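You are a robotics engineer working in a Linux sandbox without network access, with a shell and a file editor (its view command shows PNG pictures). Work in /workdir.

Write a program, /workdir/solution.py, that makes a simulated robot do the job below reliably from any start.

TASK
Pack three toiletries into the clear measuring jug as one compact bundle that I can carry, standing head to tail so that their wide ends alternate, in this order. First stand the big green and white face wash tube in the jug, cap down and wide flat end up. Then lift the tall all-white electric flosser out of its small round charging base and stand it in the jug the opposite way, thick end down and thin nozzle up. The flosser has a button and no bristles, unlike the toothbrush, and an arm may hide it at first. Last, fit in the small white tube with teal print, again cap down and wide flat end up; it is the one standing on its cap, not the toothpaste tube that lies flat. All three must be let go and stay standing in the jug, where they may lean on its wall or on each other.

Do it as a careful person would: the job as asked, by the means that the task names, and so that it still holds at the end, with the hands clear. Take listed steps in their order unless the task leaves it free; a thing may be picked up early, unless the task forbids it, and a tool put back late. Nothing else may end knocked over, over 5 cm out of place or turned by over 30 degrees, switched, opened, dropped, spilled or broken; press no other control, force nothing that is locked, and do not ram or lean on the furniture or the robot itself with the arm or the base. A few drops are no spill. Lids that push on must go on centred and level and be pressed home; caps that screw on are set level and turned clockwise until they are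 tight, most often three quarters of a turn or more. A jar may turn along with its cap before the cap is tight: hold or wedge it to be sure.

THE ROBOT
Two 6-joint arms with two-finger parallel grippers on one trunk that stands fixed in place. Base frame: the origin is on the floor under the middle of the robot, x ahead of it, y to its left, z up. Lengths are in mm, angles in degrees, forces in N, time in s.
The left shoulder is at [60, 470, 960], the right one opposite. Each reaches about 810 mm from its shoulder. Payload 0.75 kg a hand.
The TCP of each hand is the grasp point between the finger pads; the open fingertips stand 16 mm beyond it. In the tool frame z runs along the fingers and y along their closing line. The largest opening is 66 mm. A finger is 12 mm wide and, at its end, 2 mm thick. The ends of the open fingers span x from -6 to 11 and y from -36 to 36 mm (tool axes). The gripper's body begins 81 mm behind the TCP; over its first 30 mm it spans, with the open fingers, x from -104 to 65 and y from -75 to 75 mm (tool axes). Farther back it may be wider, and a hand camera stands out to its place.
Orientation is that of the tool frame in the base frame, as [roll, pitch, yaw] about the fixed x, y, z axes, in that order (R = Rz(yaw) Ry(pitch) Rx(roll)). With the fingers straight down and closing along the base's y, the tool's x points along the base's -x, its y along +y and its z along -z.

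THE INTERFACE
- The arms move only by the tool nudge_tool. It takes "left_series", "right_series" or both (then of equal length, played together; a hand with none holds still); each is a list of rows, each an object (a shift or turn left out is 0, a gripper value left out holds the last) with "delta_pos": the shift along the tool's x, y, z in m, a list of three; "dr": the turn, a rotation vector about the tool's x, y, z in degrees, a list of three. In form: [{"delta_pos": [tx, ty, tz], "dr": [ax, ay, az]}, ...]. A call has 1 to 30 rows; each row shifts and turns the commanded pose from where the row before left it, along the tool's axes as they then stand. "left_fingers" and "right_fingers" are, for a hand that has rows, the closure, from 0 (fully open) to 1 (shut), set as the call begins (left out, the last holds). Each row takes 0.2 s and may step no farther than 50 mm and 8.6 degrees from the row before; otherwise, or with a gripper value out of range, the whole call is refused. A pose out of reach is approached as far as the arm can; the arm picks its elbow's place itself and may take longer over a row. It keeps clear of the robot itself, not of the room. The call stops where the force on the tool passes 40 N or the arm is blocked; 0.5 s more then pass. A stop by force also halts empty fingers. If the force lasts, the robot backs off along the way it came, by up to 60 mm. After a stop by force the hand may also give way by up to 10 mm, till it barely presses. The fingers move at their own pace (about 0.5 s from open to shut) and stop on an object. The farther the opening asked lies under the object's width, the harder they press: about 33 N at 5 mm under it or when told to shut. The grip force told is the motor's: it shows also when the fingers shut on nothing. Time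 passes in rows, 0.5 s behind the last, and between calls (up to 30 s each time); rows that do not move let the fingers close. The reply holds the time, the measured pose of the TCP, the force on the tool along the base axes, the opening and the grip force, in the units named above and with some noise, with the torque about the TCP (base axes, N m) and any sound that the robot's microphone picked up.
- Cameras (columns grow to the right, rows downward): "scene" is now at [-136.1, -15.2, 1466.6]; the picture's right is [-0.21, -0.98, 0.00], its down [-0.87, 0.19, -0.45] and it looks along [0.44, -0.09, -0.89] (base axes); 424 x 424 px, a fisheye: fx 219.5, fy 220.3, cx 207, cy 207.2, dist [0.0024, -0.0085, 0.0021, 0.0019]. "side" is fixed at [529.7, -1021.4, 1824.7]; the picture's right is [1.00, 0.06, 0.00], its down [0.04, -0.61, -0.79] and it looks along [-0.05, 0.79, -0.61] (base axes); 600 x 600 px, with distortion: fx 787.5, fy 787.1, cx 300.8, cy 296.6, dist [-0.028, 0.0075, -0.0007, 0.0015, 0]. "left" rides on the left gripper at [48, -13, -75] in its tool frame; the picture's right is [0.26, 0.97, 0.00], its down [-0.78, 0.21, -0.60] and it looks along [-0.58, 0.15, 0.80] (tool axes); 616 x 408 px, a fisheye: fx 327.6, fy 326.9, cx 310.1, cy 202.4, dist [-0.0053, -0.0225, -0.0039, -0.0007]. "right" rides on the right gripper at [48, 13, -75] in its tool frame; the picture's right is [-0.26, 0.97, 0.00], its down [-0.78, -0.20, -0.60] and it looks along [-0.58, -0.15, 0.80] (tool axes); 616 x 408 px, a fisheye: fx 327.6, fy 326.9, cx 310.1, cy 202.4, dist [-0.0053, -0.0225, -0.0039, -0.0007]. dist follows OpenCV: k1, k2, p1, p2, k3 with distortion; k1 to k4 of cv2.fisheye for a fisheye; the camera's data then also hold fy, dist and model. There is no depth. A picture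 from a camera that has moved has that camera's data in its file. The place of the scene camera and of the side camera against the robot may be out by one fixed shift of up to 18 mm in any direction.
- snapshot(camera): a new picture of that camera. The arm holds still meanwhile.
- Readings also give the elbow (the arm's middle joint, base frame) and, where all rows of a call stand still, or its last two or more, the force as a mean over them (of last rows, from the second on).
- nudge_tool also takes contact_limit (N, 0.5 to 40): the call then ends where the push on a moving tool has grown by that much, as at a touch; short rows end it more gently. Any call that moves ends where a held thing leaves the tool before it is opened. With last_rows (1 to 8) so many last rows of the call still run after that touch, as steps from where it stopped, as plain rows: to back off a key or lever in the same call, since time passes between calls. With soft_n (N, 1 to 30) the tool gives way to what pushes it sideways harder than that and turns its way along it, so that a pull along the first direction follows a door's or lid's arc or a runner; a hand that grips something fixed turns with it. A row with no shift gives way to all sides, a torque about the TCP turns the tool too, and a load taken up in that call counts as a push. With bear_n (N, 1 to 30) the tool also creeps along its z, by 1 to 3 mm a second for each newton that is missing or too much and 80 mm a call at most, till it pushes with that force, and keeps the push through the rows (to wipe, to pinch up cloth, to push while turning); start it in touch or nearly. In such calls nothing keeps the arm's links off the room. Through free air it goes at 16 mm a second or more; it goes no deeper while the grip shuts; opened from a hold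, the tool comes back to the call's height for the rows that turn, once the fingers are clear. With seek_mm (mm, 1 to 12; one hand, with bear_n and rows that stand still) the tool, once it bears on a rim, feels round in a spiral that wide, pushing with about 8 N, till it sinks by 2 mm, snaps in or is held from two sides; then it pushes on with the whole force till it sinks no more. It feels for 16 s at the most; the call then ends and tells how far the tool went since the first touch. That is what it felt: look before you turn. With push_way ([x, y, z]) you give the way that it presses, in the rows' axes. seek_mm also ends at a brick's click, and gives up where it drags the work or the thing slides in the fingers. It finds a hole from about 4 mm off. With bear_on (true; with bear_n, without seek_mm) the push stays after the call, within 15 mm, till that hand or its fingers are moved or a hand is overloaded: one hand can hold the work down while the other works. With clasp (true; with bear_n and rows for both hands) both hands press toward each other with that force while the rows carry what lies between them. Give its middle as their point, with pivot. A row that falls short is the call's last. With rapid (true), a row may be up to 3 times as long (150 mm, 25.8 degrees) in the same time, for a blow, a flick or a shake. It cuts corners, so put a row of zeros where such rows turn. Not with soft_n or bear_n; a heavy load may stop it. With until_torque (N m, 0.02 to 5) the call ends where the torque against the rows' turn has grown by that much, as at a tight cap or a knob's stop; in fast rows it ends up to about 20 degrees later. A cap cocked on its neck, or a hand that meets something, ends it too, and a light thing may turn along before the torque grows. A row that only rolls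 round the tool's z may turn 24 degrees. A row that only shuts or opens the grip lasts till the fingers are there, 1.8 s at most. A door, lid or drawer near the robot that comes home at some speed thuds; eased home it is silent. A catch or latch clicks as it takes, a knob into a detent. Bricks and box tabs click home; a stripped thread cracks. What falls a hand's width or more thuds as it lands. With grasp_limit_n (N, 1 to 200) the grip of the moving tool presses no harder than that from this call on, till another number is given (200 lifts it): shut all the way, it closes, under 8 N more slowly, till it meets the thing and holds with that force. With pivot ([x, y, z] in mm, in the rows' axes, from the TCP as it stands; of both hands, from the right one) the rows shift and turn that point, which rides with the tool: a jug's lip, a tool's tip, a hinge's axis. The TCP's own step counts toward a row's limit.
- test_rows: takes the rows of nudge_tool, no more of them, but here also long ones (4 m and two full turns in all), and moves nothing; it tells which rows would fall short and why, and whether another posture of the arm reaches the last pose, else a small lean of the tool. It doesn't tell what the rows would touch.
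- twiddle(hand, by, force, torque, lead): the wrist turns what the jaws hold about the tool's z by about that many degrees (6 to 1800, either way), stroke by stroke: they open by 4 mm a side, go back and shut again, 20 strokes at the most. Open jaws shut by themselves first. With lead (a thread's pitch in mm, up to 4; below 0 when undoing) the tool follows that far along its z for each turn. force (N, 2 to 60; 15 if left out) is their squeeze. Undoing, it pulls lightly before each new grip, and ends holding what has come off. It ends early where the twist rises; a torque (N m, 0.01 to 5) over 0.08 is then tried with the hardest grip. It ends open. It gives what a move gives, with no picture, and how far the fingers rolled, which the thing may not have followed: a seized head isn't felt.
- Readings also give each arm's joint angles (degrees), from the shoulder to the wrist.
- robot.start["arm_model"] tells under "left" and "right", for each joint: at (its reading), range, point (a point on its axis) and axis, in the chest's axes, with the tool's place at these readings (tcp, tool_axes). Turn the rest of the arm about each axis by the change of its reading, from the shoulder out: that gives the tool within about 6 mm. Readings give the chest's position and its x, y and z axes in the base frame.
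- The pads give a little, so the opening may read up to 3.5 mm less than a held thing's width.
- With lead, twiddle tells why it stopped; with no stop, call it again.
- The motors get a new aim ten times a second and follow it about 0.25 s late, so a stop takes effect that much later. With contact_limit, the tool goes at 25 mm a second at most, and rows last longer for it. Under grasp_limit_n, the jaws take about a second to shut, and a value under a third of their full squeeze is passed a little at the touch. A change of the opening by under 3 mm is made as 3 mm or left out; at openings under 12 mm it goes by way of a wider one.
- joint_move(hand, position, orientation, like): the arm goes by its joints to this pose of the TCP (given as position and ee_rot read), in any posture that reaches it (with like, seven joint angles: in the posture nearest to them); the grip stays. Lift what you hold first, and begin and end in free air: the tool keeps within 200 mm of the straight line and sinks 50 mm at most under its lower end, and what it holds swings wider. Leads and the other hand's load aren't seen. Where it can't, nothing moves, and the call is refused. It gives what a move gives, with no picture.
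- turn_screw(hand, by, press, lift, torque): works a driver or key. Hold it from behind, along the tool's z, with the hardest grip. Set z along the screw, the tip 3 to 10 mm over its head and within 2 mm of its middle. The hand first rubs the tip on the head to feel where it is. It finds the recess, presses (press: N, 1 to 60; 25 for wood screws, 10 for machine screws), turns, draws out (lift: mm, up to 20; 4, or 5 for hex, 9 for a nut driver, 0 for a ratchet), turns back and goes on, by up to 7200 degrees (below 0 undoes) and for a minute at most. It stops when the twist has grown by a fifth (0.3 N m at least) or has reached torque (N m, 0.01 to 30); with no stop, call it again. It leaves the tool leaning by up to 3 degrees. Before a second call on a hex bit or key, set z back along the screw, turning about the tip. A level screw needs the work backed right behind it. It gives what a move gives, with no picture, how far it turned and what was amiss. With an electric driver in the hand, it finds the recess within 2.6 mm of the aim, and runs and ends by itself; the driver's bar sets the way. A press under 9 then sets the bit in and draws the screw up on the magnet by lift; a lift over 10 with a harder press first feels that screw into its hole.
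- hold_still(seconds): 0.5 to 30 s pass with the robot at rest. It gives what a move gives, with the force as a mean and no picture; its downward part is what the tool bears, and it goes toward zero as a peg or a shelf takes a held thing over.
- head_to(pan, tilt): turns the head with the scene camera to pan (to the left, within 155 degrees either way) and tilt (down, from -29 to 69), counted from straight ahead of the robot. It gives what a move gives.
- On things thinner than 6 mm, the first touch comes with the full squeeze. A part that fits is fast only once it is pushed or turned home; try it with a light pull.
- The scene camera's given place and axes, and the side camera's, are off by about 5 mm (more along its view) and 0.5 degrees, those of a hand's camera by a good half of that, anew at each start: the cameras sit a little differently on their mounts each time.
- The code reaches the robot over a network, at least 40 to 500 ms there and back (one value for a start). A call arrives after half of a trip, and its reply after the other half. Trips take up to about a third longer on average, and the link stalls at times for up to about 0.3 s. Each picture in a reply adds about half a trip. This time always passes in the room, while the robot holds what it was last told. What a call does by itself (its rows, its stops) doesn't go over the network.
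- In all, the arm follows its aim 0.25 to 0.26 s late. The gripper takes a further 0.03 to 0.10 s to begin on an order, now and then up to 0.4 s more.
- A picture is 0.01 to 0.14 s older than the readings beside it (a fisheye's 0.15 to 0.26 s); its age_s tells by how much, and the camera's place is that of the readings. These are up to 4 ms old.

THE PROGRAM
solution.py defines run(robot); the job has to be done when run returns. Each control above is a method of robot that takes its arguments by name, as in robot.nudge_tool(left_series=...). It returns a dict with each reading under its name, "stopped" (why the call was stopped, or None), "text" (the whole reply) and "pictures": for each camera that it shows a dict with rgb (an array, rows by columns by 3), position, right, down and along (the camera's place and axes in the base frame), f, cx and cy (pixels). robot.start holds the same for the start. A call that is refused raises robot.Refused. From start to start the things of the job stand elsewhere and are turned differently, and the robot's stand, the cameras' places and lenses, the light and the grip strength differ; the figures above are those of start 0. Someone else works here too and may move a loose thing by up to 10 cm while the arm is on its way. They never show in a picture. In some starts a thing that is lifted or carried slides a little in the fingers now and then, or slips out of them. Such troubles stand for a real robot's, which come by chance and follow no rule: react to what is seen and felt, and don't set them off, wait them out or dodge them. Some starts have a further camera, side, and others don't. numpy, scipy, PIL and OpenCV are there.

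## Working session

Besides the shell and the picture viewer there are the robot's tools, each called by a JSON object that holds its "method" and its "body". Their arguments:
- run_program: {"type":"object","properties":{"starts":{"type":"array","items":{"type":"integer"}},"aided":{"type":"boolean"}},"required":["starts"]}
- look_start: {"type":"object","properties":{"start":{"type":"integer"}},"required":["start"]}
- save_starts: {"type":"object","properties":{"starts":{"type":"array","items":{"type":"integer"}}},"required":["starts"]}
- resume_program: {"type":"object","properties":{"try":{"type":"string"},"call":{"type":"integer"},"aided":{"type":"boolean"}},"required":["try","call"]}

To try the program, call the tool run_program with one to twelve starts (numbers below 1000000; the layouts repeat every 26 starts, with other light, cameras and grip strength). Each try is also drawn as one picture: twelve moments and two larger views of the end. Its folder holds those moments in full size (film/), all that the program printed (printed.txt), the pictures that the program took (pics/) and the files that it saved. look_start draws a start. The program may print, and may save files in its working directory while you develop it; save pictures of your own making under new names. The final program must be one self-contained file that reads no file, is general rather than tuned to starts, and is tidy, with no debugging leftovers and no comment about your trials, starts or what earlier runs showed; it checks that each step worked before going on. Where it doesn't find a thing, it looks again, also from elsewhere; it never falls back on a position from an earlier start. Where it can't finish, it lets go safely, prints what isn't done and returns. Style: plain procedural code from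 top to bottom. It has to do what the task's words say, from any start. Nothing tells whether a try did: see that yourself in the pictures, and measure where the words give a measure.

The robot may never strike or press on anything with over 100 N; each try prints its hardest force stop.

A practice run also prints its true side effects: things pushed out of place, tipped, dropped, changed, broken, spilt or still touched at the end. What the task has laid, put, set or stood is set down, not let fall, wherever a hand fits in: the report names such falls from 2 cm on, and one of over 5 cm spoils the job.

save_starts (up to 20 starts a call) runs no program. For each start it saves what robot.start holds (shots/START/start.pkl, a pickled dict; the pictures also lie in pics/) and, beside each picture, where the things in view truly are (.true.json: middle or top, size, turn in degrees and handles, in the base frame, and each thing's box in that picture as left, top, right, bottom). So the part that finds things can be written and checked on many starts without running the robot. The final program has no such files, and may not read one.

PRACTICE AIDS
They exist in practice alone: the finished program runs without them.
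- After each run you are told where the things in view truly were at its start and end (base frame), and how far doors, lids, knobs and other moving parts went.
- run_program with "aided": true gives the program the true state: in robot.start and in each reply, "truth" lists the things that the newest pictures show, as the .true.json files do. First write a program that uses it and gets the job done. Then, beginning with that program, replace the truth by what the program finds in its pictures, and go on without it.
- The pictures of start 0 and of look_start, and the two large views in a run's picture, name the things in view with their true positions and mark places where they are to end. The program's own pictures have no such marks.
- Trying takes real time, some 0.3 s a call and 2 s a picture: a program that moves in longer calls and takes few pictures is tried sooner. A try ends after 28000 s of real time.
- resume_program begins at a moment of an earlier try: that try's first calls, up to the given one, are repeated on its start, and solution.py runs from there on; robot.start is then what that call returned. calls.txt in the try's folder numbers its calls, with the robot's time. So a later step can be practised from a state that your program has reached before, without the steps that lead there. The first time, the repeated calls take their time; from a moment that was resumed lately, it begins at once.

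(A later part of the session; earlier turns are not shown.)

```bash
cd /workdir; cat > truth_tab.py <<'E'
import json,glob,pickle,sys
for s in range(40):
    T={}
    for f in glob.glob(f'shots/{s}/pics/*.true.json'):
        for t in json.load(open(f))['things']: T.setdefault(t['name'],t)
    d=pickle.load(open(f'shots/{s}/start.pkl','rb'))
    o=f'{s:2d} '
    for n in ['face wash tube','power flosser','muscle gel tube','measuring jug','bandage box','hairbrush']:
        t=T.get(n)
        o+= f"{n[:5]} {[int(x) for x in t['centre']]} {t['yaw']:.0f} | " if t else f'{n[:5]} None | '
    print(o)
    print('     ',list(d['pictures']),d['left_position'],d['right_position'],d['head pan, tilt'],d['chest position'], T.get('jug'), T.get('box clasp',{}).get('centre'), [k for k in T if k not in ['face wash tube','power flosser','muscle gel tube','measuring jug','bandage box','hairbrush','jug','box clasp','wrapped bandage','white face cloth']], [T[n]['size'] for n in ['face wash tube','power flosser','muscle gel tube','measuring jug'] if n in T])
E
python3 truth_tab.py
```

```text
 0 face  [416, 7, 970] -170 | power [778, 316, 1036] -78 | muscl [410, -314, 956] 122 | measu [380, -153, 972] -84 | banda [628, -220, 951] -90 | hairb [444, 172, 930] -7 | 
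      ['scene', 'right', 'left', 'side'] [275.7, 92.0, 1162.5] [253.4, -141.2, 1162.9] [-12.1, 63.2] [-0.1, -0.1, 960.1] {'name': 'jug', 'top': [378.0, -138.0, 904.0], 'size': [72.0, 72.0], 'yaw': -84.0} [602.0, -52.0, 944.0] [] [[62.0, 40.0, 140.0], [30.0, 30.0, 237.0], [40.0, 26.0, 112.0], [173.0, 120.0, 145.0]]
 1 face  [423, 55, 970] -137 | power [778, 316, 1036] -78 | muscl [354, -123, 956] 62 | measu [478, -147, 972] -76 | banda [628, -220, 951] -90 | hairb [444, 172, 930] -7 | 
      ['scene', 'right', 'left', 'side'] [303.8, 182.4, 1163.4] [274.7, -95.4, 1163.2] [-17.2, 43.5] [0.2, -0.0, 959.9] {'name': 'jug', 'top': [475.0, -133.0, 904.0], 'size': [72.0, 72.0], 'yaw': -76.0} [602.0, -52.0, 944.0] ['mirror light knob', 'lighted mirror head'] [[62.0, 40.0, 140.0], [30.0, 30.0, 237.0], [40.0, 26.0, 112.0], [173.0, 120.0, 145.0]]
 2 face  [330, -20, 970] -90 | power [728, 266, 1036] -78 | muscl [448, -271, 956] 45 | measu [444, -129, 972] -79 | banda [578, -270, 951] -90 | hairb [394, 122, 930] -7 | 
      ['scene', 'right', 'left', 'side'] [300.0, 470.1, 1159.4] [306.5, -178.6, 1163.4] [3.2, 24.2] [0.1, 0.0, 960.0] {'name': 'jug', 'top': [441.0, -115.0, 904.0], 'size': [72.0, 72.0], 'yaw': -79.0} [552.0, -102.0, 944.0] ['tub lid', 'body butter tub', 'jewelry box lid', 'jewelry box'] [[62.0, 40.0, 140.0], [30.0, 30.0, 237.0], [40.0, 26.0, 112.0], [173.0, 120.0, 145.0]]
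 3 face  [386, 174, 970] 178 | power [778, 466, 1036] -78 | muscl [312, -162, 956] -47 | measu [423, 19, 972] -170 | banda None | hairb [444, 322, 930] -7 | 
      ['scene', 'right', 'left', 'side'] [315.1, 276.1, 1164.2] [300.3, -470.4, 1157.5] [12.4, 38.0] [-0.0, -0.1, 959.9] {'name': 'jug', 'top': [437.0, 22.0, 904.0], 'size': [72.0, 72.0], 'yaw': -170.0} [602.0, 98.0, 944.0] ['mirror light knob', 'lighted mirror head'] [[62.0, 40.0, 140.0], [30.0, 30.0, 237.0], [40.0, 26.0, 112.0], [173.0, 120.0, 145.0]]
 4 face  [405, 39, 970] 119 | power [778, 316, 1036] -78 | muscl [440, -294, 956] -138 | measu [484, -97, 972] 16 | banda [628, -220, 951] -90 | hairb [444, 172, 930] -7 | 
      ['scene', 'right', 'left', 'side'] [275.9, 91.9, 1162.4] [273.9, -97.5, 1162.4] [5.2, 46.2] [-0.0, 0.1, 959.9] {'name': 'jug', 'top': [470.0, -101.0, 904.0], 'size': [72.0, 72.0], 'yaw': 16.0} [602.0, -52.0, 944.0] [] [[62.0, 40.0, 140.0], [30.0, 30.0, 237.0], [40.0, 26.0, 112.0], [173.0, 120.0, 145.0]]
 5 face  [405, 0, 970] 168 | power [778, 316, 1036] -78 | muscl [465, -301, 956] 107 | measu [442, -155, 972] -125 | banda [628, -220, 951] -90 | hairb [444, 172, 930] -7 | 
      ['scene', 'right', 'left', 'side'] [275.7, 92.9, 1162.7] [260.9, -126.0, 1162.9] [-11.3, 64.8] [-0.0, -0.0, 960.1] {'name': 'jug', 'top': [450.0, -143.0, 904.0], 'size': [72.0, 72.0], 'yaw': -125.0} [602.0, -52.0, 944.0] [] [[62.0, 40.0, 140.0], [30.0, 30.0, 237.0], [40.0, 26.0, 112.0], [173.0, 120.0, 145.0]]
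 6 face  [372, -10, 970] -48 | power [728, 266, 1036] -78 | muscl [434, -266, 956] 93 | measu [303, -194, 972] 86 | banda [578, -270, 951] -90 | hairb [394, 122, 930] -7 | 
      ['scene', 'right', 'left', 'side'] [299.5, 469.7, 1159.0] [301.8, -185.3, 1163.4] [14.0, 49.4] [0.1, 0.1, 960.1] {'name': 'jug', 'top': [302.0, -209.0, 904.0], 'size': [72.0, 72.0], 'yaw': 86.0} [552.0, -102.0, 944.0] ['tub lid', 'body butter tub', 'jewelry box lid', 'jewelry box'] [[62.0, 40.0, 140.0], [30.0, 30.0, 237.0], [40.0, 26.0, 112.0], [173.0, 120.0, 145.0]]
 7 face  [340, 14, 970] 119 | power [728, 316, 1036] -78 | muscl [341, -308, 956] 21 | measu [432, -109, 972] -4 | banda [578, -220, 951] -90 | hairb [394, 172, 930] -7 | 
      ['scene', 'right', 'left', 'side'] [300.1, 469.8, 1159.4] [261.0, -126.9, 1163.4] [4.0, 48.0] [0.0, 0.1, 960.1] {'name': 'jug', 'top': [417.0, -108.0, 904.0], 'size': [72.0, 72.0], 'yaw': -4.0} [552.0, -52.0, 944.0] ['tub lid', 'body butter tub', 'jewelry box lid'] [[62.0, 40.0, 140.0], [30.0, 30.0, 237.0], [40.0, 26.0, 112.0], [173.0, 120.0, 145.0]]
 8 face  [369, 102, 970] -163 | power [728, 366, 1036] -78 | muscl [310, -62, 956] -128 | measu [437, -94, 972] -80 | banda [578, -170, 951] -90 | hairb [394, 222, 930] -7 | 
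      ['scene', 'right', 'left', 'side'] [298.1, 192.5, 1163.8] [276.1, -90.4, 1162.3] [16.0, 53.3] [-0.1, -0.1, 960.0] {'name': 'jug', 'top': [434.0, -80.0, 904.0], 'size': [72.0, 72.0], 'yaw': -80.0} [552.0, -2.0, 944.0] ['mirror light knob', 'lighted mirror head', 'tub lid'] [[62.0, 40.0, 140.0], [30.0, 30.0, 237.0], [40.0, 26.0, 112.0], [173.0, 120.0, 145.0]]
 9 face  [380, 130, 970] -90 | power [778, 416, 1036] -78 | muscl [341, -190, 956] -37 | measu [479, 51, 972] 87 | banda None | hairb [444, 272, 930] -7 | 
      ['scene', 'right', 'left', 'side'] [281.5, 216.0, 1164.7] [300.2, -469.6, 1156.9] [17.8, 52.3] [0.2, 0.1, 960.1] {'name': 'jug', 'top': [478.0, 36.0, 904.0], 'size': [72.0, 72.0], 'yaw': 87.0} None [] [[62.0, 40.0, 140.0], [30.0, 30.0, 237.0], [40.0, 26.0, 112.0], [173.0, 120.0, 145.0]]
10 face  [346, 0, 970] -46 | power [728, 266, 1036] -78 | muscl [346, -331, 956] -173 | measu [444, -205, 972] -78 | banda [578, -270, 951] -90 | hairb None | 
      ['scene', 'right', 'left', 'side'] [300.7, 470.3, 1160.3] [284.9, -211.1, 1163.8] [-26.7, 47.7] [0.2, -0.0, 959.9] {'name': 'jug', 'top': [441.0, -191.0, 904.0], 'size': [72.0, 72.0], 'yaw': -78.0} [552.0, -102.0, 944.0] ['tub lid', 'body butter tub', 'jewelry box lid', 'corner tap lever'] [[62.0, 40.0, 140.0], [30.0, 30.0, 237.0], [40.0, 26.0, 112.0], [173.0, 120.0, 145.0]]
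11 face  [341, 101, 970] -164 | power [728, 366, 1036] -78 | muscl [298, -61, 956] -146 | measu [430, -63, 972] -80 | banda None | hairb [394, 222, 930] -7 | 
      ['scene', 'right', 'left', 'side'] [251.6, 145.5, 1184.7] [300.1, -470.2, 1158.0] [7.3, 35.2] [0.1, -0.1, 960.0] {'name': 'jug', 'top': [428.0, -49.0, 904.0], 'size': [72.0, 72.0], 'yaw': -80.0} [552.0, -2.0, 944.0] ['main tap lever', 'lighted mirror head', 'tall pad jar lid', 'mirror light knob'] [[62.0, 40.0, 140.0], [30.0, 30.0, 237.0], [40.0, 26.0, 112.0], [173.0, 120.0, 145.0]]
12 face  [366, -24, 970] -154 | power [728, 266, 1036] -78 | muscl [421, -303, 956] 38 | measu [315, -166, 972] -98 | banda [578, -270, 951] -90 | hairb [394, 122, 930] -7 | 
      ['scene', 'right', 'left', 'side'] [278.3, 82.3, 1162.9] [294.2, -197.7, 1164.1] [-21.8, 57.2] [-0.0, -0.1, 959.9] {'name': 'jug', 'top': [317.0, -152.0, 904.0], 'size': [72.0, 72.0], 'yaw': -98.0} [552.0, -102.0, 944.0] ['tub lid', 'body butter tub', 'jewelry box lid'] [[62.0, 40.0, 140.0], [30.0, 30.0, 237.0], [40.0, 26.0, 112.0], [173.0, 120.0, 145.0]]
13 face  [361, 103, 970] 89 | power [728, 366, 1036] -78 | muscl [338, -154, 956] -97 | measu [425, -40, 972] 0 | banda None | hairb [394, 222, 930] -7 | 
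      ['scene', 'right', 'left', 'side'] [291.4, 201.8, 1164.5] [300.1, -469.7, 1158.1] [8.1, 50.8] [0.1, -0.0, 960.0] {'name': 'jug', 'top': [410.0, -40.0, 904.0], 'size': [72.0, 72.0], 'yaw': 0.0} None ['mirror light knob', 'lighted mirror head', 'main tap lever', 'lighted make-up mirror', 'tall pad jar lid', 'jewelry box lid'] [[62.0, 40.0, 140.0], [30.0, 30.0, 237.0], [40.0, 26.0, 112.0], [173.0, 120.0, 145.0]]
14 face  [418, 77, 970] 161 | power [778, 366, 1036] -78 | muscl [474, -235, 956] 97 | measu [466, -51, 972] 11 | banda [628, -170, 951] -90 | hairb [444, 222, 930] -7 | 
      ['scene', 'right', 'left', 'side'] [269.4, 107.8, 1163.3] [274.3, -95.8, 1162.7] [-14.1, 42.3] [0.1, 0.0, 960.0] {'name': 'jug', 'top': [452.0, -54.0, 904.0], 'size': [72.0, 72.0], 'yaw': 11.0} [602.0, -2.0, 944.0] [] [[62.0, 40.0, 140.0], [30.0, 30.0, 237.0], [40.0, 26.0, 112.0], [173.0, 120.0, 145.0]]
15 face  [360, 26, 970] 179 | power [728, 316, 1036] -78 | muscl [389, -312, 956] 128 | measu [400, -113, 972] -178 | banda [578, -220, 951] -90 | hairb [394, 172, 930] -7 | 
      ['scene', 'right', 'left', 'side'] [276.2, 92.3, 1162.7] [259.3, -130.7, 1162.9] [6.2, 47.6] [0.1, 0.1, 960.1] {'name': 'jug', 'top': [415.0, -113.0, 904.0], 'size': [72.0, 72.0], 'yaw': -178.0} [552.0, -52.0, 944.0] ['tub lid', 'mirror light knob'] [[62.0, 40.0, 140.0], [30.0, 30.0, 237.0], [40.0, 26.0, 112.0], [173.0, 120.0, 145.0]]
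16 face  [336, -54, 970] 121 | power [728, 266, 1036] -78 | muscl [301, -127, 956] -112 | measu [458, -71, 972] 79 | banda [578, -270, 951] -90 | hairb [394, 122, 930] -7 | 
      ['scene', 'right', 'left', 'side'] [274.3, 96.4, 1163.4] [261.2, -127.4, 1163.5] [22.5, 25.6] [0.0, -0.1, 960.0] {'name': 'jug', 'top': [455.0, -85.0, 904.0], 'size': [72.0, 72.0], 'yaw': 79.0} [552.0, -102.0, 944.0] ['tub lid', 'jewelry box lid'] [[62.0, 40.0, 140.0], [30.0, 30.0, 237.0], [40.0, 26.0, 112.0], [173.0, 120.0, 145.0]]
17 face  [407, 22, 970] -155 | power [778, 316, 1036] -78 | muscl [468, -319, 956] 34 | measu [488, -103, 972] -15 | banda [628, -220, 951] -90 | hairb [444, 172, 930] -7 | 
      ['scene', 'right', 'left', 'side'] [262.9, 122.6, 1163.1] [267.3, -112.9, 1162.9] [4.5, 22.0] [-0.0, -0.1, 959.9] {'name': 'jug', 'top': [474.0, -99.0, 904.0], 'size': [72.0, 72.0], 'yaw': -15.0} [602.0, -52.0, 944.0] [] [[62.0, 40.0, 140.0], [30.0, 30.0, 237.0], [40.0, 26.0, 112.0], [173.0, 120.0, 145.0]]
18 face  [399, 111, 970] -14 | power [778, 366, 1036] -78 | muscl [401, -212, 956] -155 | measu [440, -72, 972] -158 | banda [628, -170, 951] -90 | hairb [444, 222, 930] -7 | 
      ['scene', 'right', 'left', 'side'] [258.0, 133.8, 1162.9] [277.3, -85.9, 1162.2] [-3.0, 59.5] [-0.1, -0.1, 960.0] {'name': 'jug', 'top': [454.0, -67.0, 904.0], 'size': [72.0, 72.0], 'yaw': -158.0} [602.0, -2.0, 944.0] ['tub lid'] [[62.0, 40.0, 140.0], [30.0, 30.0, 237.0], [40.0, 26.0, 112.0], [173.0, 120.0, 145.0]]
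19 face  [367, -29, 970] 175 | power [728, 266, 1036] -78 | muscl [448, -263, 956] 28 | measu [425, -140, 972] 0 | banda [578, -270, 951] -90 | hairb [394, 122, 930] -7 | 
      ['scene', 'right', 'left', 'side'] [300.3, 470.2, 1162.1] [263.2, -123.0, 1163.7] [-4.3, 32.1] [-0.2, 0.1, 959.9] {'name': 'jug', 'top': [410.0, -140.0, 904.0], 'size': [72.0, 72.0], 'yaw': 0.0} [552.0, -102.0, 944.0] ['tub lid', 'jewelry box lid', 'body butter tub'] [[62.0, 40.0, 140.0], [30.0, 30.0, 237.0], [40.0, 26.0, 112.0], [173.0, 120.0, 145.0]]
20 face  [423, 18, 970] -176 | power [778, 316, 1036] -78 | muscl [327, -261, 956] -153 | measu [482, -119, 972] -109 | banda [628, -220, 951] -90 | hairb [444, 172, 930] -7 | 
      ['scene', 'right', 'left', 'side'] [260.2, 129.5, 1163.2] [255.0, -138.9, 1163.6] [-14.5, 64.8] [0.1, -0.1, 959.9] {'name': 'jug', 'top': [487.0, -105.0, 904.0], 'size': [72.0, 72.0], 'yaw': -109.0} [602.0, -52.0, 944.0] [] [[62.0, 40.0, 140.0], [30.0, 30.0, 237.0], [40.0, 26.0, 112.0], [173.0, 120.0, 145.0]]
21 face  [372, -9, 970] -101 | power [728, 266, 1036] -78 | muscl [440, -332, 956] 31 | measu [396, -164, 972] 5 | banda [578, -270, 951] -90 | hairb [394, 122, 930] -7 | 
      ['scene', 'right', 'left', 'side'] [300.5, 469.8, 1161.2] [295.9, -195.8, 1163.4] [-20.8, 43.2] [0.2, 0.0, 959.9] {'name': 'jug', 'top': [381.0, -165.0, 904.0], 'size': [72.0, 72.0], 'yaw': 5.0} [552.0, -102.0, 944.0] ['tub lid', 'body butter tub', 'jewelry box lid'] [[62.0, 40.0, 140.0], [30.0, 30.0, 237.0], [40.0, 26.0, 112.0], [173.0, 120.0, 145.0]]
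22 face  [378, 13, 970] -141 | power [778, 316, 1036] -78 | muscl [523, -175, 956] -137 | measu [509, -31, 972] 102 | banda [628, -220, 951] -90 | hairb [444, 172, 930] -7 | 
      ['scene', 'right', 'left', 'side'] [255.9, 137.4, 1186.1] [266.8, -113.8, 1163.2] [13.5, 37.9] [0.0, -0.1, 960.0] {'name': 'jug', 'top': [512.0, -45.0, 904.0], 'size': [72.0, 72.0], 'yaw': 102.0} [602.0, -52.0, 944.0] [] [[62.0, 40.0, 140.0], [30.0, 30.0, 237.0], [40.0, 26.0, 112.0], [173.0, 120.0, 145.0]]
23 face  [343, 107, 970] 41 | power [728, 466, 1036] -78 | muscl [375, -135, 956] 113 | measu [461, 78, 972] -93 | banda None | hairb [394, 322, 930] -7 | 
      ['scene', 'right', 'left', 'side'] [312.5, 277.9, 1164.1] [300.1, -470.6, 1157.3] [-10.2, 50.7] [-0.2, -0.0, 959.9] {'name': 'jug', 'top': [462.0, 93.0, 904.0], 'size': [72.0, 72.0], 'yaw': -93.0} [552.0, 98.0, 944.0] ['lighted mirror head', 'mirror light knob', 'jewelry box lid', 'lighted make-up mirror', 'main tap lever', 'tub lid', 'body butter tub', 'jewelry box'] [[62.0, 40.0, 140.0], [30.0, 30.0, 237.0], [40.0, 26.0, 112.0], [173.0, 120.0, 145.0]]
24 face  [345, 148, 970] 178 | power [728, 416, 1036] -78 | muscl [265, -180, 956] -162 | measu [323, -37, 972] 92 | banda [578, -120, 951] -90 | hairb [394, 272, 930] -7 | 
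      ['scene', 'right', 'left', 'side'] [291.1, 202.5, 1164.0] [283.4, -74.0, 1162.8] [-3.8, 61.4] [0.1, -0.2, 959.9] {'name': 'jug', 'top': [324.0, -52.0, 904.0], 'size': [72.0, 72.0], 'yaw': 92.0} [552.0, 48.0, 944.0] ['tub lid', 'body butter tub'] [[62.0, 40.0, 140.0], [30.0, 30.0, 237.0], [40.0, 26.0, 112.0], [173.0, 120.0, 145.0]]
25 face  [343, 75, 970] 178 | power [728, 366, 1036] -78 | muscl [265, -43, 956] 49 | measu [423, -56, 972] 12 | banda None | hairb [394, 222, 930] -7 | 
      ['scene', 'right', 'left', 'side'] [255.8, 138.0, 1163.0] [300.4, -470.2, 1157.7] [-1.3, 53.7] [-0.1, -0.1, 959.6] {'name': 'jug', 'top': [409.0, -59.0, 904.0], 'size': [72.0, 72.0], 'yaw': 12.0} [552.0, -2.0, 944.0] ['main tap lever', 'mirror light knob', 'lighted mirror head', 'tall pad jar lid', 'jewelry box lid'] [[62.0, 40.0, 140.0], [30.0, 30.0, 237.0], [40.0, 26.0, 112.0], [173.0, 120.0, 145.0]]
26 face  [416, 7, 970] -170 | power [778, 316, 1036] -78 | muscl [410, -314, 956] 122 | measu [380, -153, 972] -84 | banda [628, -220, 951] -90 | hairb [444, 172, 930] -7 | 
      ['scene', 'right', 'left', 'side'] [266.0, 116.7, 1163.0] [259.8, -129.3, 1162.5] [-19.4, 41.2] [-0.1, -0.1, 960.1] {'name': 'jug', 'top': [378.0, -138.0, 904.0], 'size': [72.0, 72.0], 'yaw': -84.0} [602.0, -52.0, 944.0] [] [[62.0, 40.0, 140.0], [30.0, 30.0, 237.0], [40.0, 26.0, 112.0], [173.0, 120.0, 145.0]]
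27 face  [423, 55, 970] -137 | power [778, 316, 1036] -78 | muscl [354, -123, 956] 62 | measu [478, -147, 972] -76 | banda [628, -220, 951] -90 | hairb [444, 172, 930] -7 | 
      ['scene', 'right', 'left', 'side'] [264.7, 119.4, 1163.3] [274.2, -96.4, 1163.2] [7.0, 27.2] [0.1, -0.0, 960.1] {'name': 'jug', 'top': [475.0, -133.0, 904.0], 'size': [72.0, 72.0], 'yaw': -76.0} [602.0, -52.0, 944.0] [] [[62.0, 40.0, 140.0], [30.0, 30.0, 237.0], [40.0, 26.0, 112.0], [173.0, 120.0, 145.0]]
28 face  [330, -20, 970] -90 | power [728, 266, 1036] -78 | muscl [448, -271, 956] 45 | measu [444, -129, 972] -79 | banda [578, -270, 951] -90 | hairb [394, 122, 930] -7 | 
      ['scene', 'right', 'left', 'side'] [268.6, 110.8, 1162.4] [258.8, -131.7, 1163.1] [6.4, 56.4] [-0.0, -0.1, 960.1] {'name': 'jug', 'top': [441.0, -115.0, 904.0], 'size': [72.0, 72.0], 'yaw': -79.0} [552.0, -102.0, 944.0] ['tub lid', 'mirror light knob', 'jewelry box lid'] [[62.0, 40.0, 140.0], [30.0, 30.0, 237.0], [40.0, 26.0, 112.0], [173.0, 120.0, 145.0]]
29 face  [386, 174, 970] 178 | power [778, 466, 1036] -78 | muscl [312, -162, 956] -47 | measu [423, 19, 972] -170 | banda None | hairb [444, 322, 930] -7 | 
      ['scene', 'right', 'left', 'side'] [289.5, 205.1, 1163.8] [300.6, -470.2, 1157.7] [-14.6, 52.0] [-0.0, -0.1, 960.1] {'name': 'jug', 'top': [437.0, 22.0, 904.0], 'size': [72.0, 72.0], 'yaw': -170.0} [602.0, 98.0, 944.0] [] [[62.0, 40.0, 140.0], [30.0, 30.0, 237.0], [40.0, 26.0, 112.0], [173.0, 120.0, 145.0]]
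30 face  [405, 39, 970] 119 | power [778, 316, 1036] -78 | muscl [440, -294, 956] -138 | measu [484, -97, 972] 16 | banda [628, -220, 951] -90 | hairb [444, 172, 930] -7 | 
      ['scene', 'right', 'left', 'side'] [268.2, 111.9, 1162.5] [259.0, -131.6, 1163.1] [-1.5, 62.2] [0.2, -0.0, 960.1] {'name': 'jug', 'top': [470.0, -101.0, 904.0], 'size': [72.0, 72.0], 'yaw': 16.0} [602.0, -52.0, 944.0] [] [[62.0, 40.0, 140.0], [30.0, 30.0, 237.0], [40.0, 26.0, 112.0], [173.0, 120.0, 145.0]]
31 face  [405, 0, 970] 168 | power [778, 316, 1036] -78 | muscl [465, -301, 956] 107 | measu [442, -155, 972] -125 | banda [628, -220, 951] -90 | hairb [444, 172, 930] -7 | 
      ['scene', 'right', 'left', 'side'] [273.6, 98.2, 1162.1] [257.3, -133.6, 1162.8] [11.2, 36.8] [0.1, 0.0, 960.1] {'name': 'jug', 'top': [450.0, -143.0, 904.0], 'size': [72.0, 72.0], 'yaw': -125.0} [602.0, -52.0, 944.0] [] [[62.0, 40.0, 140.0], [30.0, 30.0, 237.0], [40.0, 26.0, 112.0], [173.0, 120.0, 145.0]]
32 face  [372, -10, 970] -48 | power [728, 266, 1036] -78 | muscl [434, -266, 956] 93 | measu [303, -194, 972] 86 | banda [578, -270, 951] -90 | hairb [394, 122, 930] -7 | 
      ['scene', 'right', 'left', 'side'] [300.0, 469.9, 1158.5] [255.6, -137.1, 1163.0] [4.3, 31.0] [0.1, 0.0, 960.0] {'name': 'jug', 'top': [302.0, -209.0, 904.0], 'size': [72.0, 72.0], 'yaw': 86.0} [552.0, -102.0, 944.0] ['tub lid', 'jewelry box lid'] [[62.0, 40.0, 140.0], [30.0, 30.0, 237.0], [40.0, 26.0, 112.0], [173.0, 120.0, 145.0]]
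33 face  [340, 14, 970] 119 | power [728, 316, 1036] -78 | muscl [341, -308, 956] 21 | measu [432, -109, 972] -4 | banda [578, -220, 951] -90 | hairb [394, 172, 930] -7 | 
      ['scene', 'right', 'left', 'side'] [299.9, 469.6, 1158.9] [273.3, -98.9, 1163.1] [11.0, 60.3] [0.1, 0.1, 960.2] {'name': 'jug', 'top': [417.0, -108.0, 904.0], 'size': [72.0, 72.0], 'yaw': -4.0} [552.0, -52.0, 944.0] ['tub lid', 'jewelry box lid'] [[62.0, 40.0, 140.0], [30.0, 30.0, 237.0], [40.0, 26.0, 112.0], [173.0, 120.0, 145.0]]
34 face  [369, 102, 970] -163 | power [728, 366, 1036] -78 | muscl [310, -62, 956] -128 | measu [436, -94, 972] -80 | banda [578, -170, 951] -90 | hairb [394, 222, 930] -7 | 
      ['scene', 'right', 'left', 'side'] [288.9, 205.9, 1192.3] [277.9, -84.7, 1162.3] [-17.4, 44.9] [-0.1, 0.0, 959.9] {'name': 'jug', 'top': [434.0, -80.0, 904.0], 'size': [72.0, 72.0], 'yaw': -80.0} [552.0, -2.0, 944.0] ['tub lid', 'lighted mirror head', 'body butter tub'] [[62.0, 40.0, 140.0], [30.0, 30.0, 237.0], [40.0, 26.0, 112.0], [173.0, 120.0, 145.0]]
35 face  [380, 130, 970] -90 | power [778, 416, 1036] -78 | muscl [341, -190, 956] -37 | measu [479, 51, 972] 87 | banda None | hairb [444, 272, 930] -7 | 
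      ['scene', 'right', 'left', 'side'] [280.3, 217.4, 1193.0] [300.3, -469.6, 1157.0] [-6.2, 28.3] [0.0, -0.0, 960.0] {'name': 'jug', 'top': [478.0, 36.0, 904.0], 'size': [72.0, 72.0], 'yaw': 87.0} None [] [[62.0, 40.0, 140.0], [30.0, 30.0, 237.0], [40.0, 26.0, 112.0], [173.0, 120.0, 145.0]]
36 face  [346, 0, 970] -46 | power [728, 266, 1036] -78 | muscl [346, -331, 956] -173 | measu [444, -205, 972] -78 | banda [578, -270, 951] -90 | hairb [394, 122, 930] -7 | 
      ['scene', 'right', 'left', 'side'] [275.3, 93.9, 1162.8] [260.5, -128.2, 1163.2] [-12.4, 54.8] [-0.1, 0.1, 960.0] {'name': 'jug', 'top': [441.0, -191.0, 904.0], 'size': [72.0, 72.0], 'yaw': -78.0} [552.0, -102.0, 944.0] ['tub lid', 'jewelry box lid', 'mirror light knob'] [[62.0, 40.0, 140.0], [30.0, 30.0, 237.0], [40.0, 26.0, 112.0], [173.0, 120.0, 145.0]]
37 face  [341, 101, 970] -164 | power [728, 366, 1036] -78 | muscl [298, -61, 956] -146 | measu [430, -63, 972] -80 | banda None | hairb [394, 222, 930] -7 | 
      ['scene', 'right', 'left', 'side'] [284.5, 211.9, 1163.6] [300.3, -470.3, 1158.2] [26.1, 52.1] [-0.0, -0.0, 960.0] {'name': 'jug', 'top': [428.0, -49.0, 904.0], 'size': [72.0, 72.0], 'yaw': -80.0} None ['mirror light knob', 'lighted mirror head', 'main tap lever', 'lighted make-up mirror', 'tall pad jar lid', 'jewelry box lid'] [[62.0, 40.0, 140.0], [30.0, 30.0, 237.0], [40.0, 26.0, 112.0], [173.0, 120.0, 145.0]]
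38 face  [366, -24, 970] -154 | power [728, 266, 1036] -78 | muscl [421, -303, 956] 38 | measu [315, -167, 972] -98 | banda [578, -270, 951] -90 | hairb [394, 122, 930] -7 | 
      ['scene', 'right', 'left', 'side'] [278.3, 83.1, 1163.3] [258.6, -132.3, 1164.0] [-20.2, 35.8] [0.1, 0.0, 960.0] {'name': 'jug', 'top': [317.0, -152.0, 904.0], 'size': [72.0, 72.0], 'yaw': -98.0} [552.0, -102.0, 944.0] ['tub lid', 'mirror light knob', 'jewelry box lid'] [[62.0, 40.0, 140.0], [30.0, 30.0, 237.0], [40.0, 26.0, 112.0], [173.0, 120.0, 145.0]]
39 face  [361, 103, 970] 89 | power [728, 366, 1036] -78 | muscl [338, -154, 956] -97 | measu [425, -40, 972] 0 | banda None | hairb [394, 222, 930] -7 | 
      ['scene', 'right', 'left', 'side'] [253.7, 141.1, 1164.0] [300.2, -469.6, 1157.9] [-8.0, 23.2] [-0.0, -0.1, 960.1] {'name': 'jug', 'top': [410.0, -40.0, 904.0], 'size': [72.0, 72.0], 'yaw': 0.0} [552.0, -2.0, 944.0] ['main tap lever', 'tall pad jar lid', 'mirror light knob', 'lighted mirror head', 'jewelry box lid'] [[62.0, 40.0, 140.0], [30.0, 30.0, 237.0], [40.0, 26.0, 112.0], [173.0, 120.0, 145.0]]
```

```bash
cd /workdir; mkdir -p v; python3 -c "
from PIL import Image
for c,s in (('side',2),('scene',3),('left',2),('right',2)):
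    im=Image.open(f'shots/0/pics/000_{c}.png'); im.resize((im.width*s,im.height*s),Image.LANCZOS).save(f'v/{c}.png')
"
```

```text
(no output)
```

View /workdir/v/side.png

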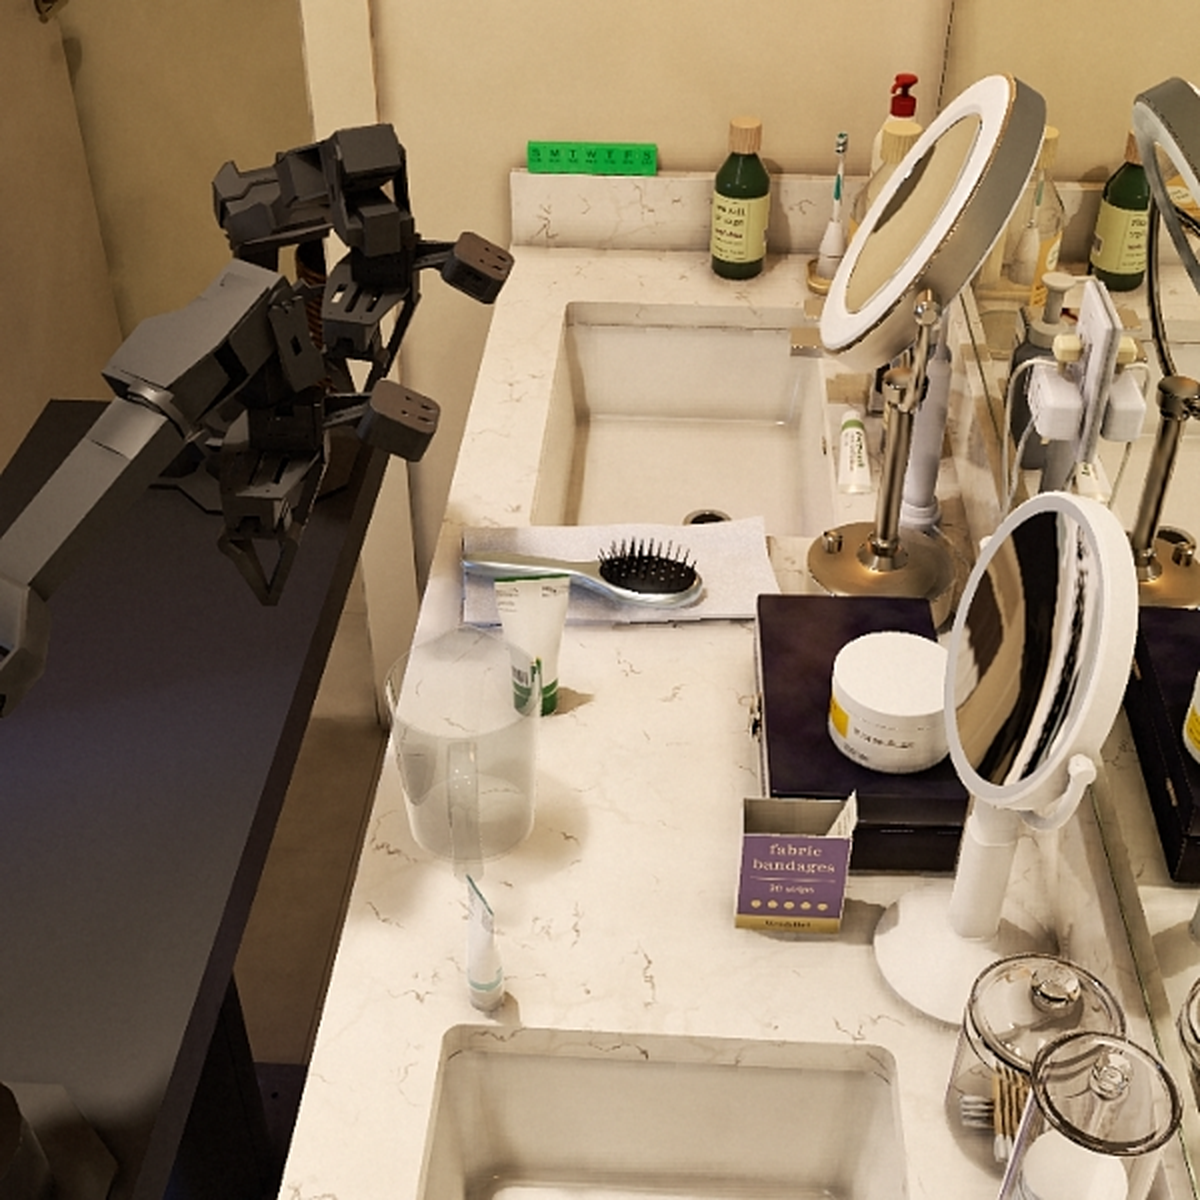

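View /workdir/v/scene.png

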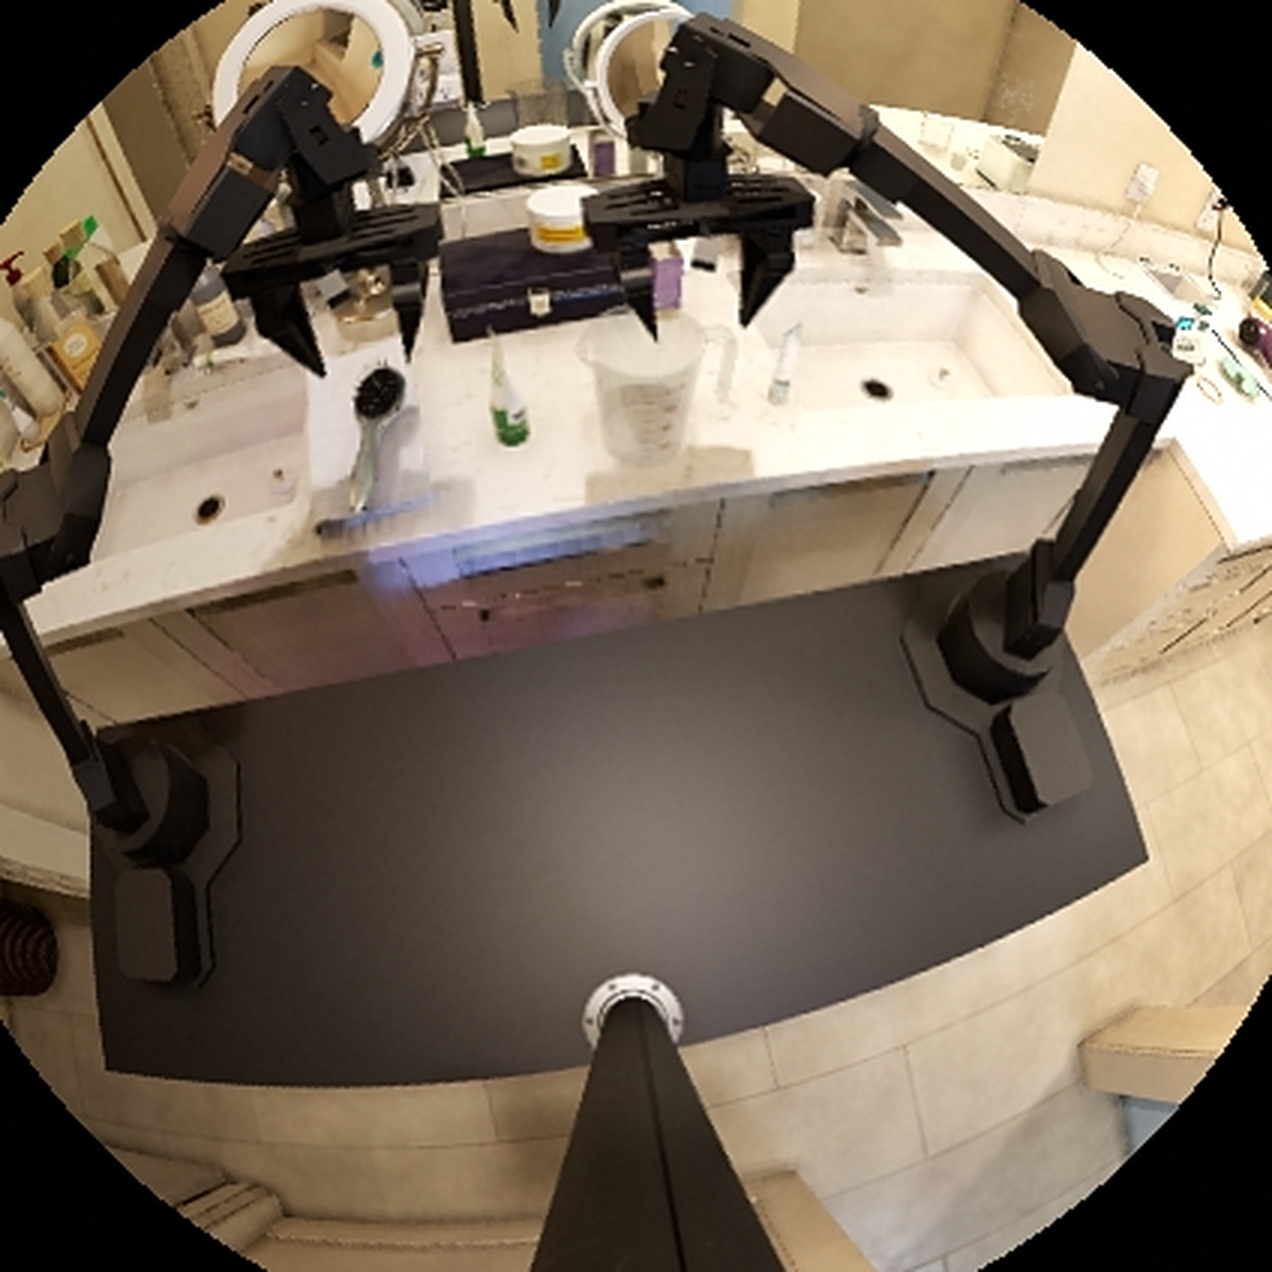

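View /workdir/v/right.png

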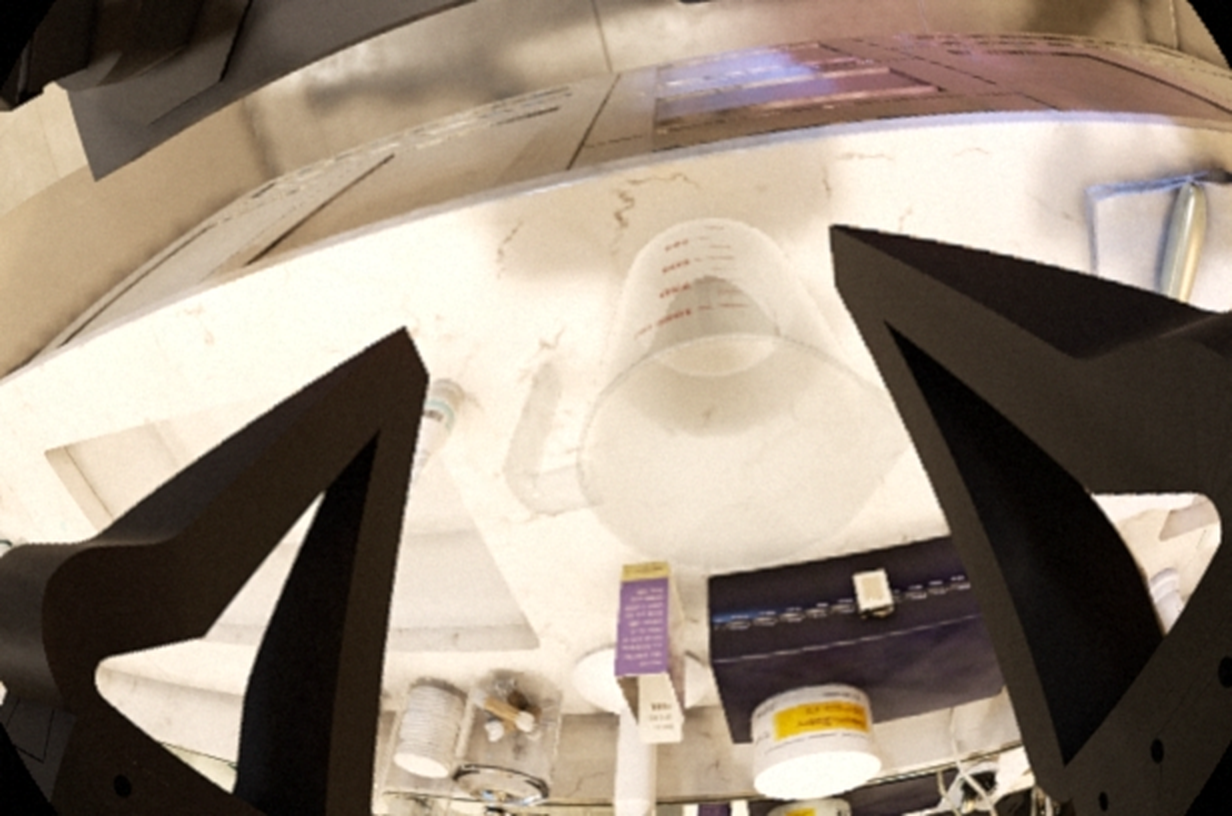

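```bash
cd /workdir; cat > mont.py <<'E'
import sys
from PIL import Image, ImageDraw
def mont(files,out,cols,scale=1,labels=None,crop=None):
    ims=[Image.open(f).convert('RGB') if isinstance(f,str) else Image.fromarray(f) for f in files]
    if crop: ims=[i.crop(crop) for i in ims]
    ims=[i.resize((int(i.width*scale),int(i.height*scale)),Image.LANCZOS) for i in ims]
    w=max(i.width for i in ims);h=max(i.height for i in ims)
    rows=(len(ims)+cols-1)//cols
    M=Image.new('RGB',(w*cols,h*rows))
    d=ImageDraw.Draw(M)
    for k,i in enumerate(ims):
        M.paste(i,((k%cols)*w,(k//cols)*h))
        l=labels[k] if labels else (files[k][-30:] if isinstance(files[k],str) else str(k))
        d.rectangle([(k%cols)*w,(k//cols)*h,(k%cols)*w+6*len(str(l))+4,(k//cols)*h+12],fill=(0,0,0))
        d.text(((k%cols)*w+2,(k//cols)*h),str(l),fill=(255,255,0))
    M.save(out)
if __name__=='__main__':
    mont(sys.argv[4:],sys.argv[1],int(sys.argv[2]),float(sys.argv[3]))
E
python3 mont.py v/a.png 4 1 $(for s in 1 2 3 4 6 7 9 10 11 16 17 19; do echo shots/$s/pics/000_scene.png; done)
python3 mont.py v/b.png 3 0.9 $(for s in 1 2 3 9 16 24; do echo shots/$s/pics/000_side.png; done)
python3 - <<'E'
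import pickle
for s in range(40):
    d=pickle.load(open(f'/workdir/shots/{s}/start.pkl','rb'))
    p=d['pictures']
    print(s,p['scene']['position'],p['scene']['f'],p['scene']['rgb'].shape,p['side']['position'],p['side']['along'],p['side']['f'],p['left']['f'],p['left']['cx'],p['left']['cy'],p['left']['rgb'].shape,p['right']['f'])
E
```

```text
0 [-136.1  -15.2 1466.6] 219.5 (424, 424, 3) [  529.7 -1021.4  1824.7] [-0.047   0.7907 -0.6104] 787.5 327.6 310.1 202.4 (408, 616, 3) 327.6
1 [-113.2  -29.  1496.4] 219.5 (424, 424, 3) [ 539.4  677.  1722.6] [-0.0309 -0.6994 -0.714 ] 544.0 327.6 310.1 202.4 (408, 616, 3) 327.6
2 [ -95.2    6.3 1532. ] 219.5 (424, 424, 3) [-208.   915.5 1731.1] [ 0.5263 -0.6974 -0.4865] 774.0 327.6 310.1 202.4 (408, 616, 3) 327.6
3 [-106.1   22.2 1506. ] 219.5 (424, 424, 3) [  54.8 -687.4 1747.4] [ 0.2645  0.6706 -0.6931] 669.9 327.6 310.1 202.4 (408, 616, 3) 327.6
4 [-112.1    8.7 1491.8] 219.5 (424, 424, 3) [ 395.4  577.5 1777.3] [ 0.2877 -0.6238 -0.7267] 649.4 327.6 310.1 202.4 (408, 616, 3) 327.6
5 [-138.2  -13.7 1464.7] 219.5 (424, 424, 3) [ 200.5 -581.3 1709.9] [ 0.2204  0.6514 -0.726 ] 686.5 327.6 310.1 202.4 (408, 616, 3) 327.6
6 [-118.2   22.2 1486.5] 219.5 (424, 424, 3) [ 475.6  648.6 1776.9] [-0.0138 -0.7014 -0.7126] 582.5 327.6 310.1 202.4 (408, 616, 3) 327.6
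7 [-113.9    6.5 1488.9] 219.5 (424, 424, 3) [ 586.   605.9 1865.1] [-0.1744 -0.5903 -0.7881] 594.0 327.6 310.1 202.4 (408, 616, 3) 327.6
8 [-123.6   24.  1480.6] 219.5 (424, 424, 3) [ 612.9 -498.6 1670.5] [-0.2694  0.6375 -0.7218] 459.6 327.6 310.1 202.4 (408, 616, 3) 327.6
9 [-123.3   26.9 1481.9] 219.5 (424, 424, 3) [-102.   526.5 1731. ] [ 0.5791 -0.5085 -0.6372] 430.7 327.6 310.1 202.4 (408, 616, 3) 327.6
10 [-123.4  -42.  1489.4] 219.5 (424, 424, 3) [ 378.7  605.8 1862.6] [ 0.0982 -0.6584 -0.7462] 572.0 327.6 310.1 202.4 (408, 616, 3) 327.6
11 [-102.3   13.3 1511.1] 219.5 (424, 424, 3) [ 596.   792.  1564.9] [-0.1437 -0.8039 -0.5771] 587.1 327.6 310.1 202.4 (408, 616, 3) 327.6
12 [-131.3  -30.2 1474.8] 219.5 (424, 424, 3) [ 553.1 -974.3 1860.2] [-0.1287  0.7547 -0.6433] 787.5 327.6 310.1 202.4 (408, 616, 3) 327.6
13 [-118.1   12.7 1484.3] 219.5 (424, 424, 3) [-119.9  504.5 1684.7] [ 0.5975 -0.518  -0.6121] 459.5 327.6 310.1 202.4 (408, 616, 3) 327.6
14 [-110.7  -24.2 1498.4] 219.5 (424, 424, 3) [ 420.4  662.7 1741.7] [ 0.2822 -0.664  -0.6924] 708.7 327.6 310.1 202.4 (408, 616, 3) 327.6
15 [-113.9   10.2 1489.5] 219.5 (424, 424, 3) [ 640.8 -837.3 1993.5] [-0.1485  0.6575 -0.7387] 787.5 327.6 310.1 202.4 (408, 616, 3) 327.6
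16 [-104.1   42.7 1529.4] 219.5 (424, 424, 3) [ -22.4 -805.8 1821.6] [ 0.2876  0.7341 -0.6151] 787.5 327.6 310.1 202.4 (408, 616, 3) 327.6
17 [ -94.6    8.9 1536.3] 219.5 (424, 424, 3) [ 277.2 -671.6 1660.4] [ 0.118   0.7222 -0.6816] 685.0 327.6 310.1 202.4 (408, 616, 3) 327.6
18 [-128.9   -4.1 1471.6] 219.5 (424, 424, 3) [ 234.3  533.6 1841.9] [ 0.3034 -0.5653 -0.767 ] 466.0 327.6 310.1 202.4 (408, 616, 3) 327.6
19 [ -99.5   -8.  1516.9] 219.5 (424, 424, 3) [ 146.4  548.8 1782.8] [ 0.3857 -0.6297 -0.6744] 555.5 327.6 310.1 202.4 (408, 616, 3) 327.6
20 [-139.1  -17.6 1464.7] 219.5 (424, 424, 3) [ 537.9  663.1 1749. ] [-0.0251 -0.7013 -0.7124] 551.4 327.6 310.1 202.4 (408, 616, 3) 327.6
21 [-115.   -34.9 1496.8] 219.5 (424, 424, 3) [ -67.4 -372.1 1699.4] [ 0.5986  0.3538 -0.7187] 635.6 327.6 310.1 202.4 (408, 616, 3) 327.6
22 [-106.4   24.1 1506.2] 219.5 (424, 424, 3) [ 193.3 -592.  1578.8] [ 0.2361  0.7653 -0.5989] 693.0 327.6 310.1 202.4 (408, 616, 3) 327.6
23 [-118.4  -16.  1484.6] 219.5 (424, 424, 3) [-263.2  392.6 1717. ] [ 0.708  -0.3377 -0.6202] 458.6 327.6 310.1 202.4 (408, 616, 3) 327.6
24 [-131.8   -4.9 1469.1] 219.5 (424, 424, 3) [  372.2 -1298.9  2056.1] [-0.0303  0.8094 -0.5864] 787.5 327.6 310.1 202.4 (408, 616, 3) 327.6
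25 [-120.9   -2.  1480. ] 219.5 (424, 424, 3) [  42.4 -701.8 1746.4] [ 0.2174  0.6812 -0.699 ] 715.0 327.6 310.1 202.4 (408, 616, 3) 327.6
26 [-112.3  -33.3 1500.3] 219.5 (424, 424, 3) [ 169.  -549.7 1756. ] [ 0.2203  0.6047 -0.7653] 655.6 327.6 310.1 202.4 (408, 616, 3) 327.6
27 [ -97.2   13.6 1526.3] 219.5 (424, 424, 3) [ 687.9 -613.9 1564. ] [-0.3003  0.7268 -0.6178] 467.3 327.6 310.1 202.4 (408, 616, 3) 327.6
28 [-125.     9.3 1475.9] 219.5 (424, 424, 3) [ 307.   533.9 1778.3] [ 0.1862 -0.6551 -0.7322] 502.7 327.6 310.1 202.4 (408, 616, 3) 327.6
29 [-121.4  -22.3 1482.5] 219.5 (424, 424, 3) [  94.7 -567.2 1876.1] [ 0.2238  0.6233 -0.7493] 787.5 327.6 310.1 202.4 (408, 616, 3) 327.6
30 [-133.   -2. 1468.] 219.5 (424, 424, 3) [ 505.1  567.9 1788.9] [ 0.0695 -0.6439 -0.7619] 574.8 327.6 310.1 202.4 (408, 616, 3) 327.6
31 [-104.7   20.4 1508.2] 219.5 (424, 424, 3) [ 172.  -519.6 1751.5] [ 0.2733  0.5868 -0.7622] 688.6 327.6 310.1 202.4 (408, 616, 3) 327.6
32 [ -98.8    8.2 1518.9] 219.5 (424, 424, 3) [ 157.3 -908.3 1771.1] [ 0.1359  0.7783 -0.613 ] 787.5 327.6 310.1 202.4 (408, 616, 3) 327.6
33 [-131.4   14.7 1470.5] 219.5 (424, 424, 3) [-193.7 -666.8 1974.2] [ 0.4256  0.5447 -0.7226] 787.5 327.6 310.1 202.4 (408, 616, 3) 327.6
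34 [-114.8  -28.9 1494. ] 219.5 (424, 424, 3) [-271.6  717.7 1934.2] [ 0.5524 -0.5192 -0.6522] 665.6 327.6 310.1 202.4 (408, 616, 3) 327.6
35 [ -97.6  -11.9 1524.2] 219.5 (424, 424, 3) [-130.3  569.  1663.5] [ 0.6119 -0.5513 -0.5672] 431.0 327.6 310.1 202.4 (408, 616, 3) 327.6
36 [-124.2  -18.1 1478.3] 219.5 (424, 424, 3) [ 499.9  554.  1764.4] [-0.0127 -0.668  -0.7441] 578.5 327.6 310.1 202.4 (408, 616, 3) 327.6
37 [-127.7   38.8 1482.3] 219.5 (424, 424, 3) [ -85.8  589.6 1662.6] [ 0.5474 -0.5845 -0.5989] 460.1 327.6 310.1 202.4 (408, 616, 3) 327.6
38 [-108.4  -36.2 1510.1] 219.5 (424, 424, 3) [  441.1 -1333.6  2062. ] [-0.0362  0.7935 -0.6075] 787.5 327.6 310.1 202.4 (408, 616, 3) 327.6
39 [ -95.7  -15.7 1534. ] 219.5 (424, 424, 3) [-149.   540.8 1617.4] [ 0.6315 -0.557  -0.5395] 459.8 327.6 310.1 202.4 (408, 616, 3) 327.6
```

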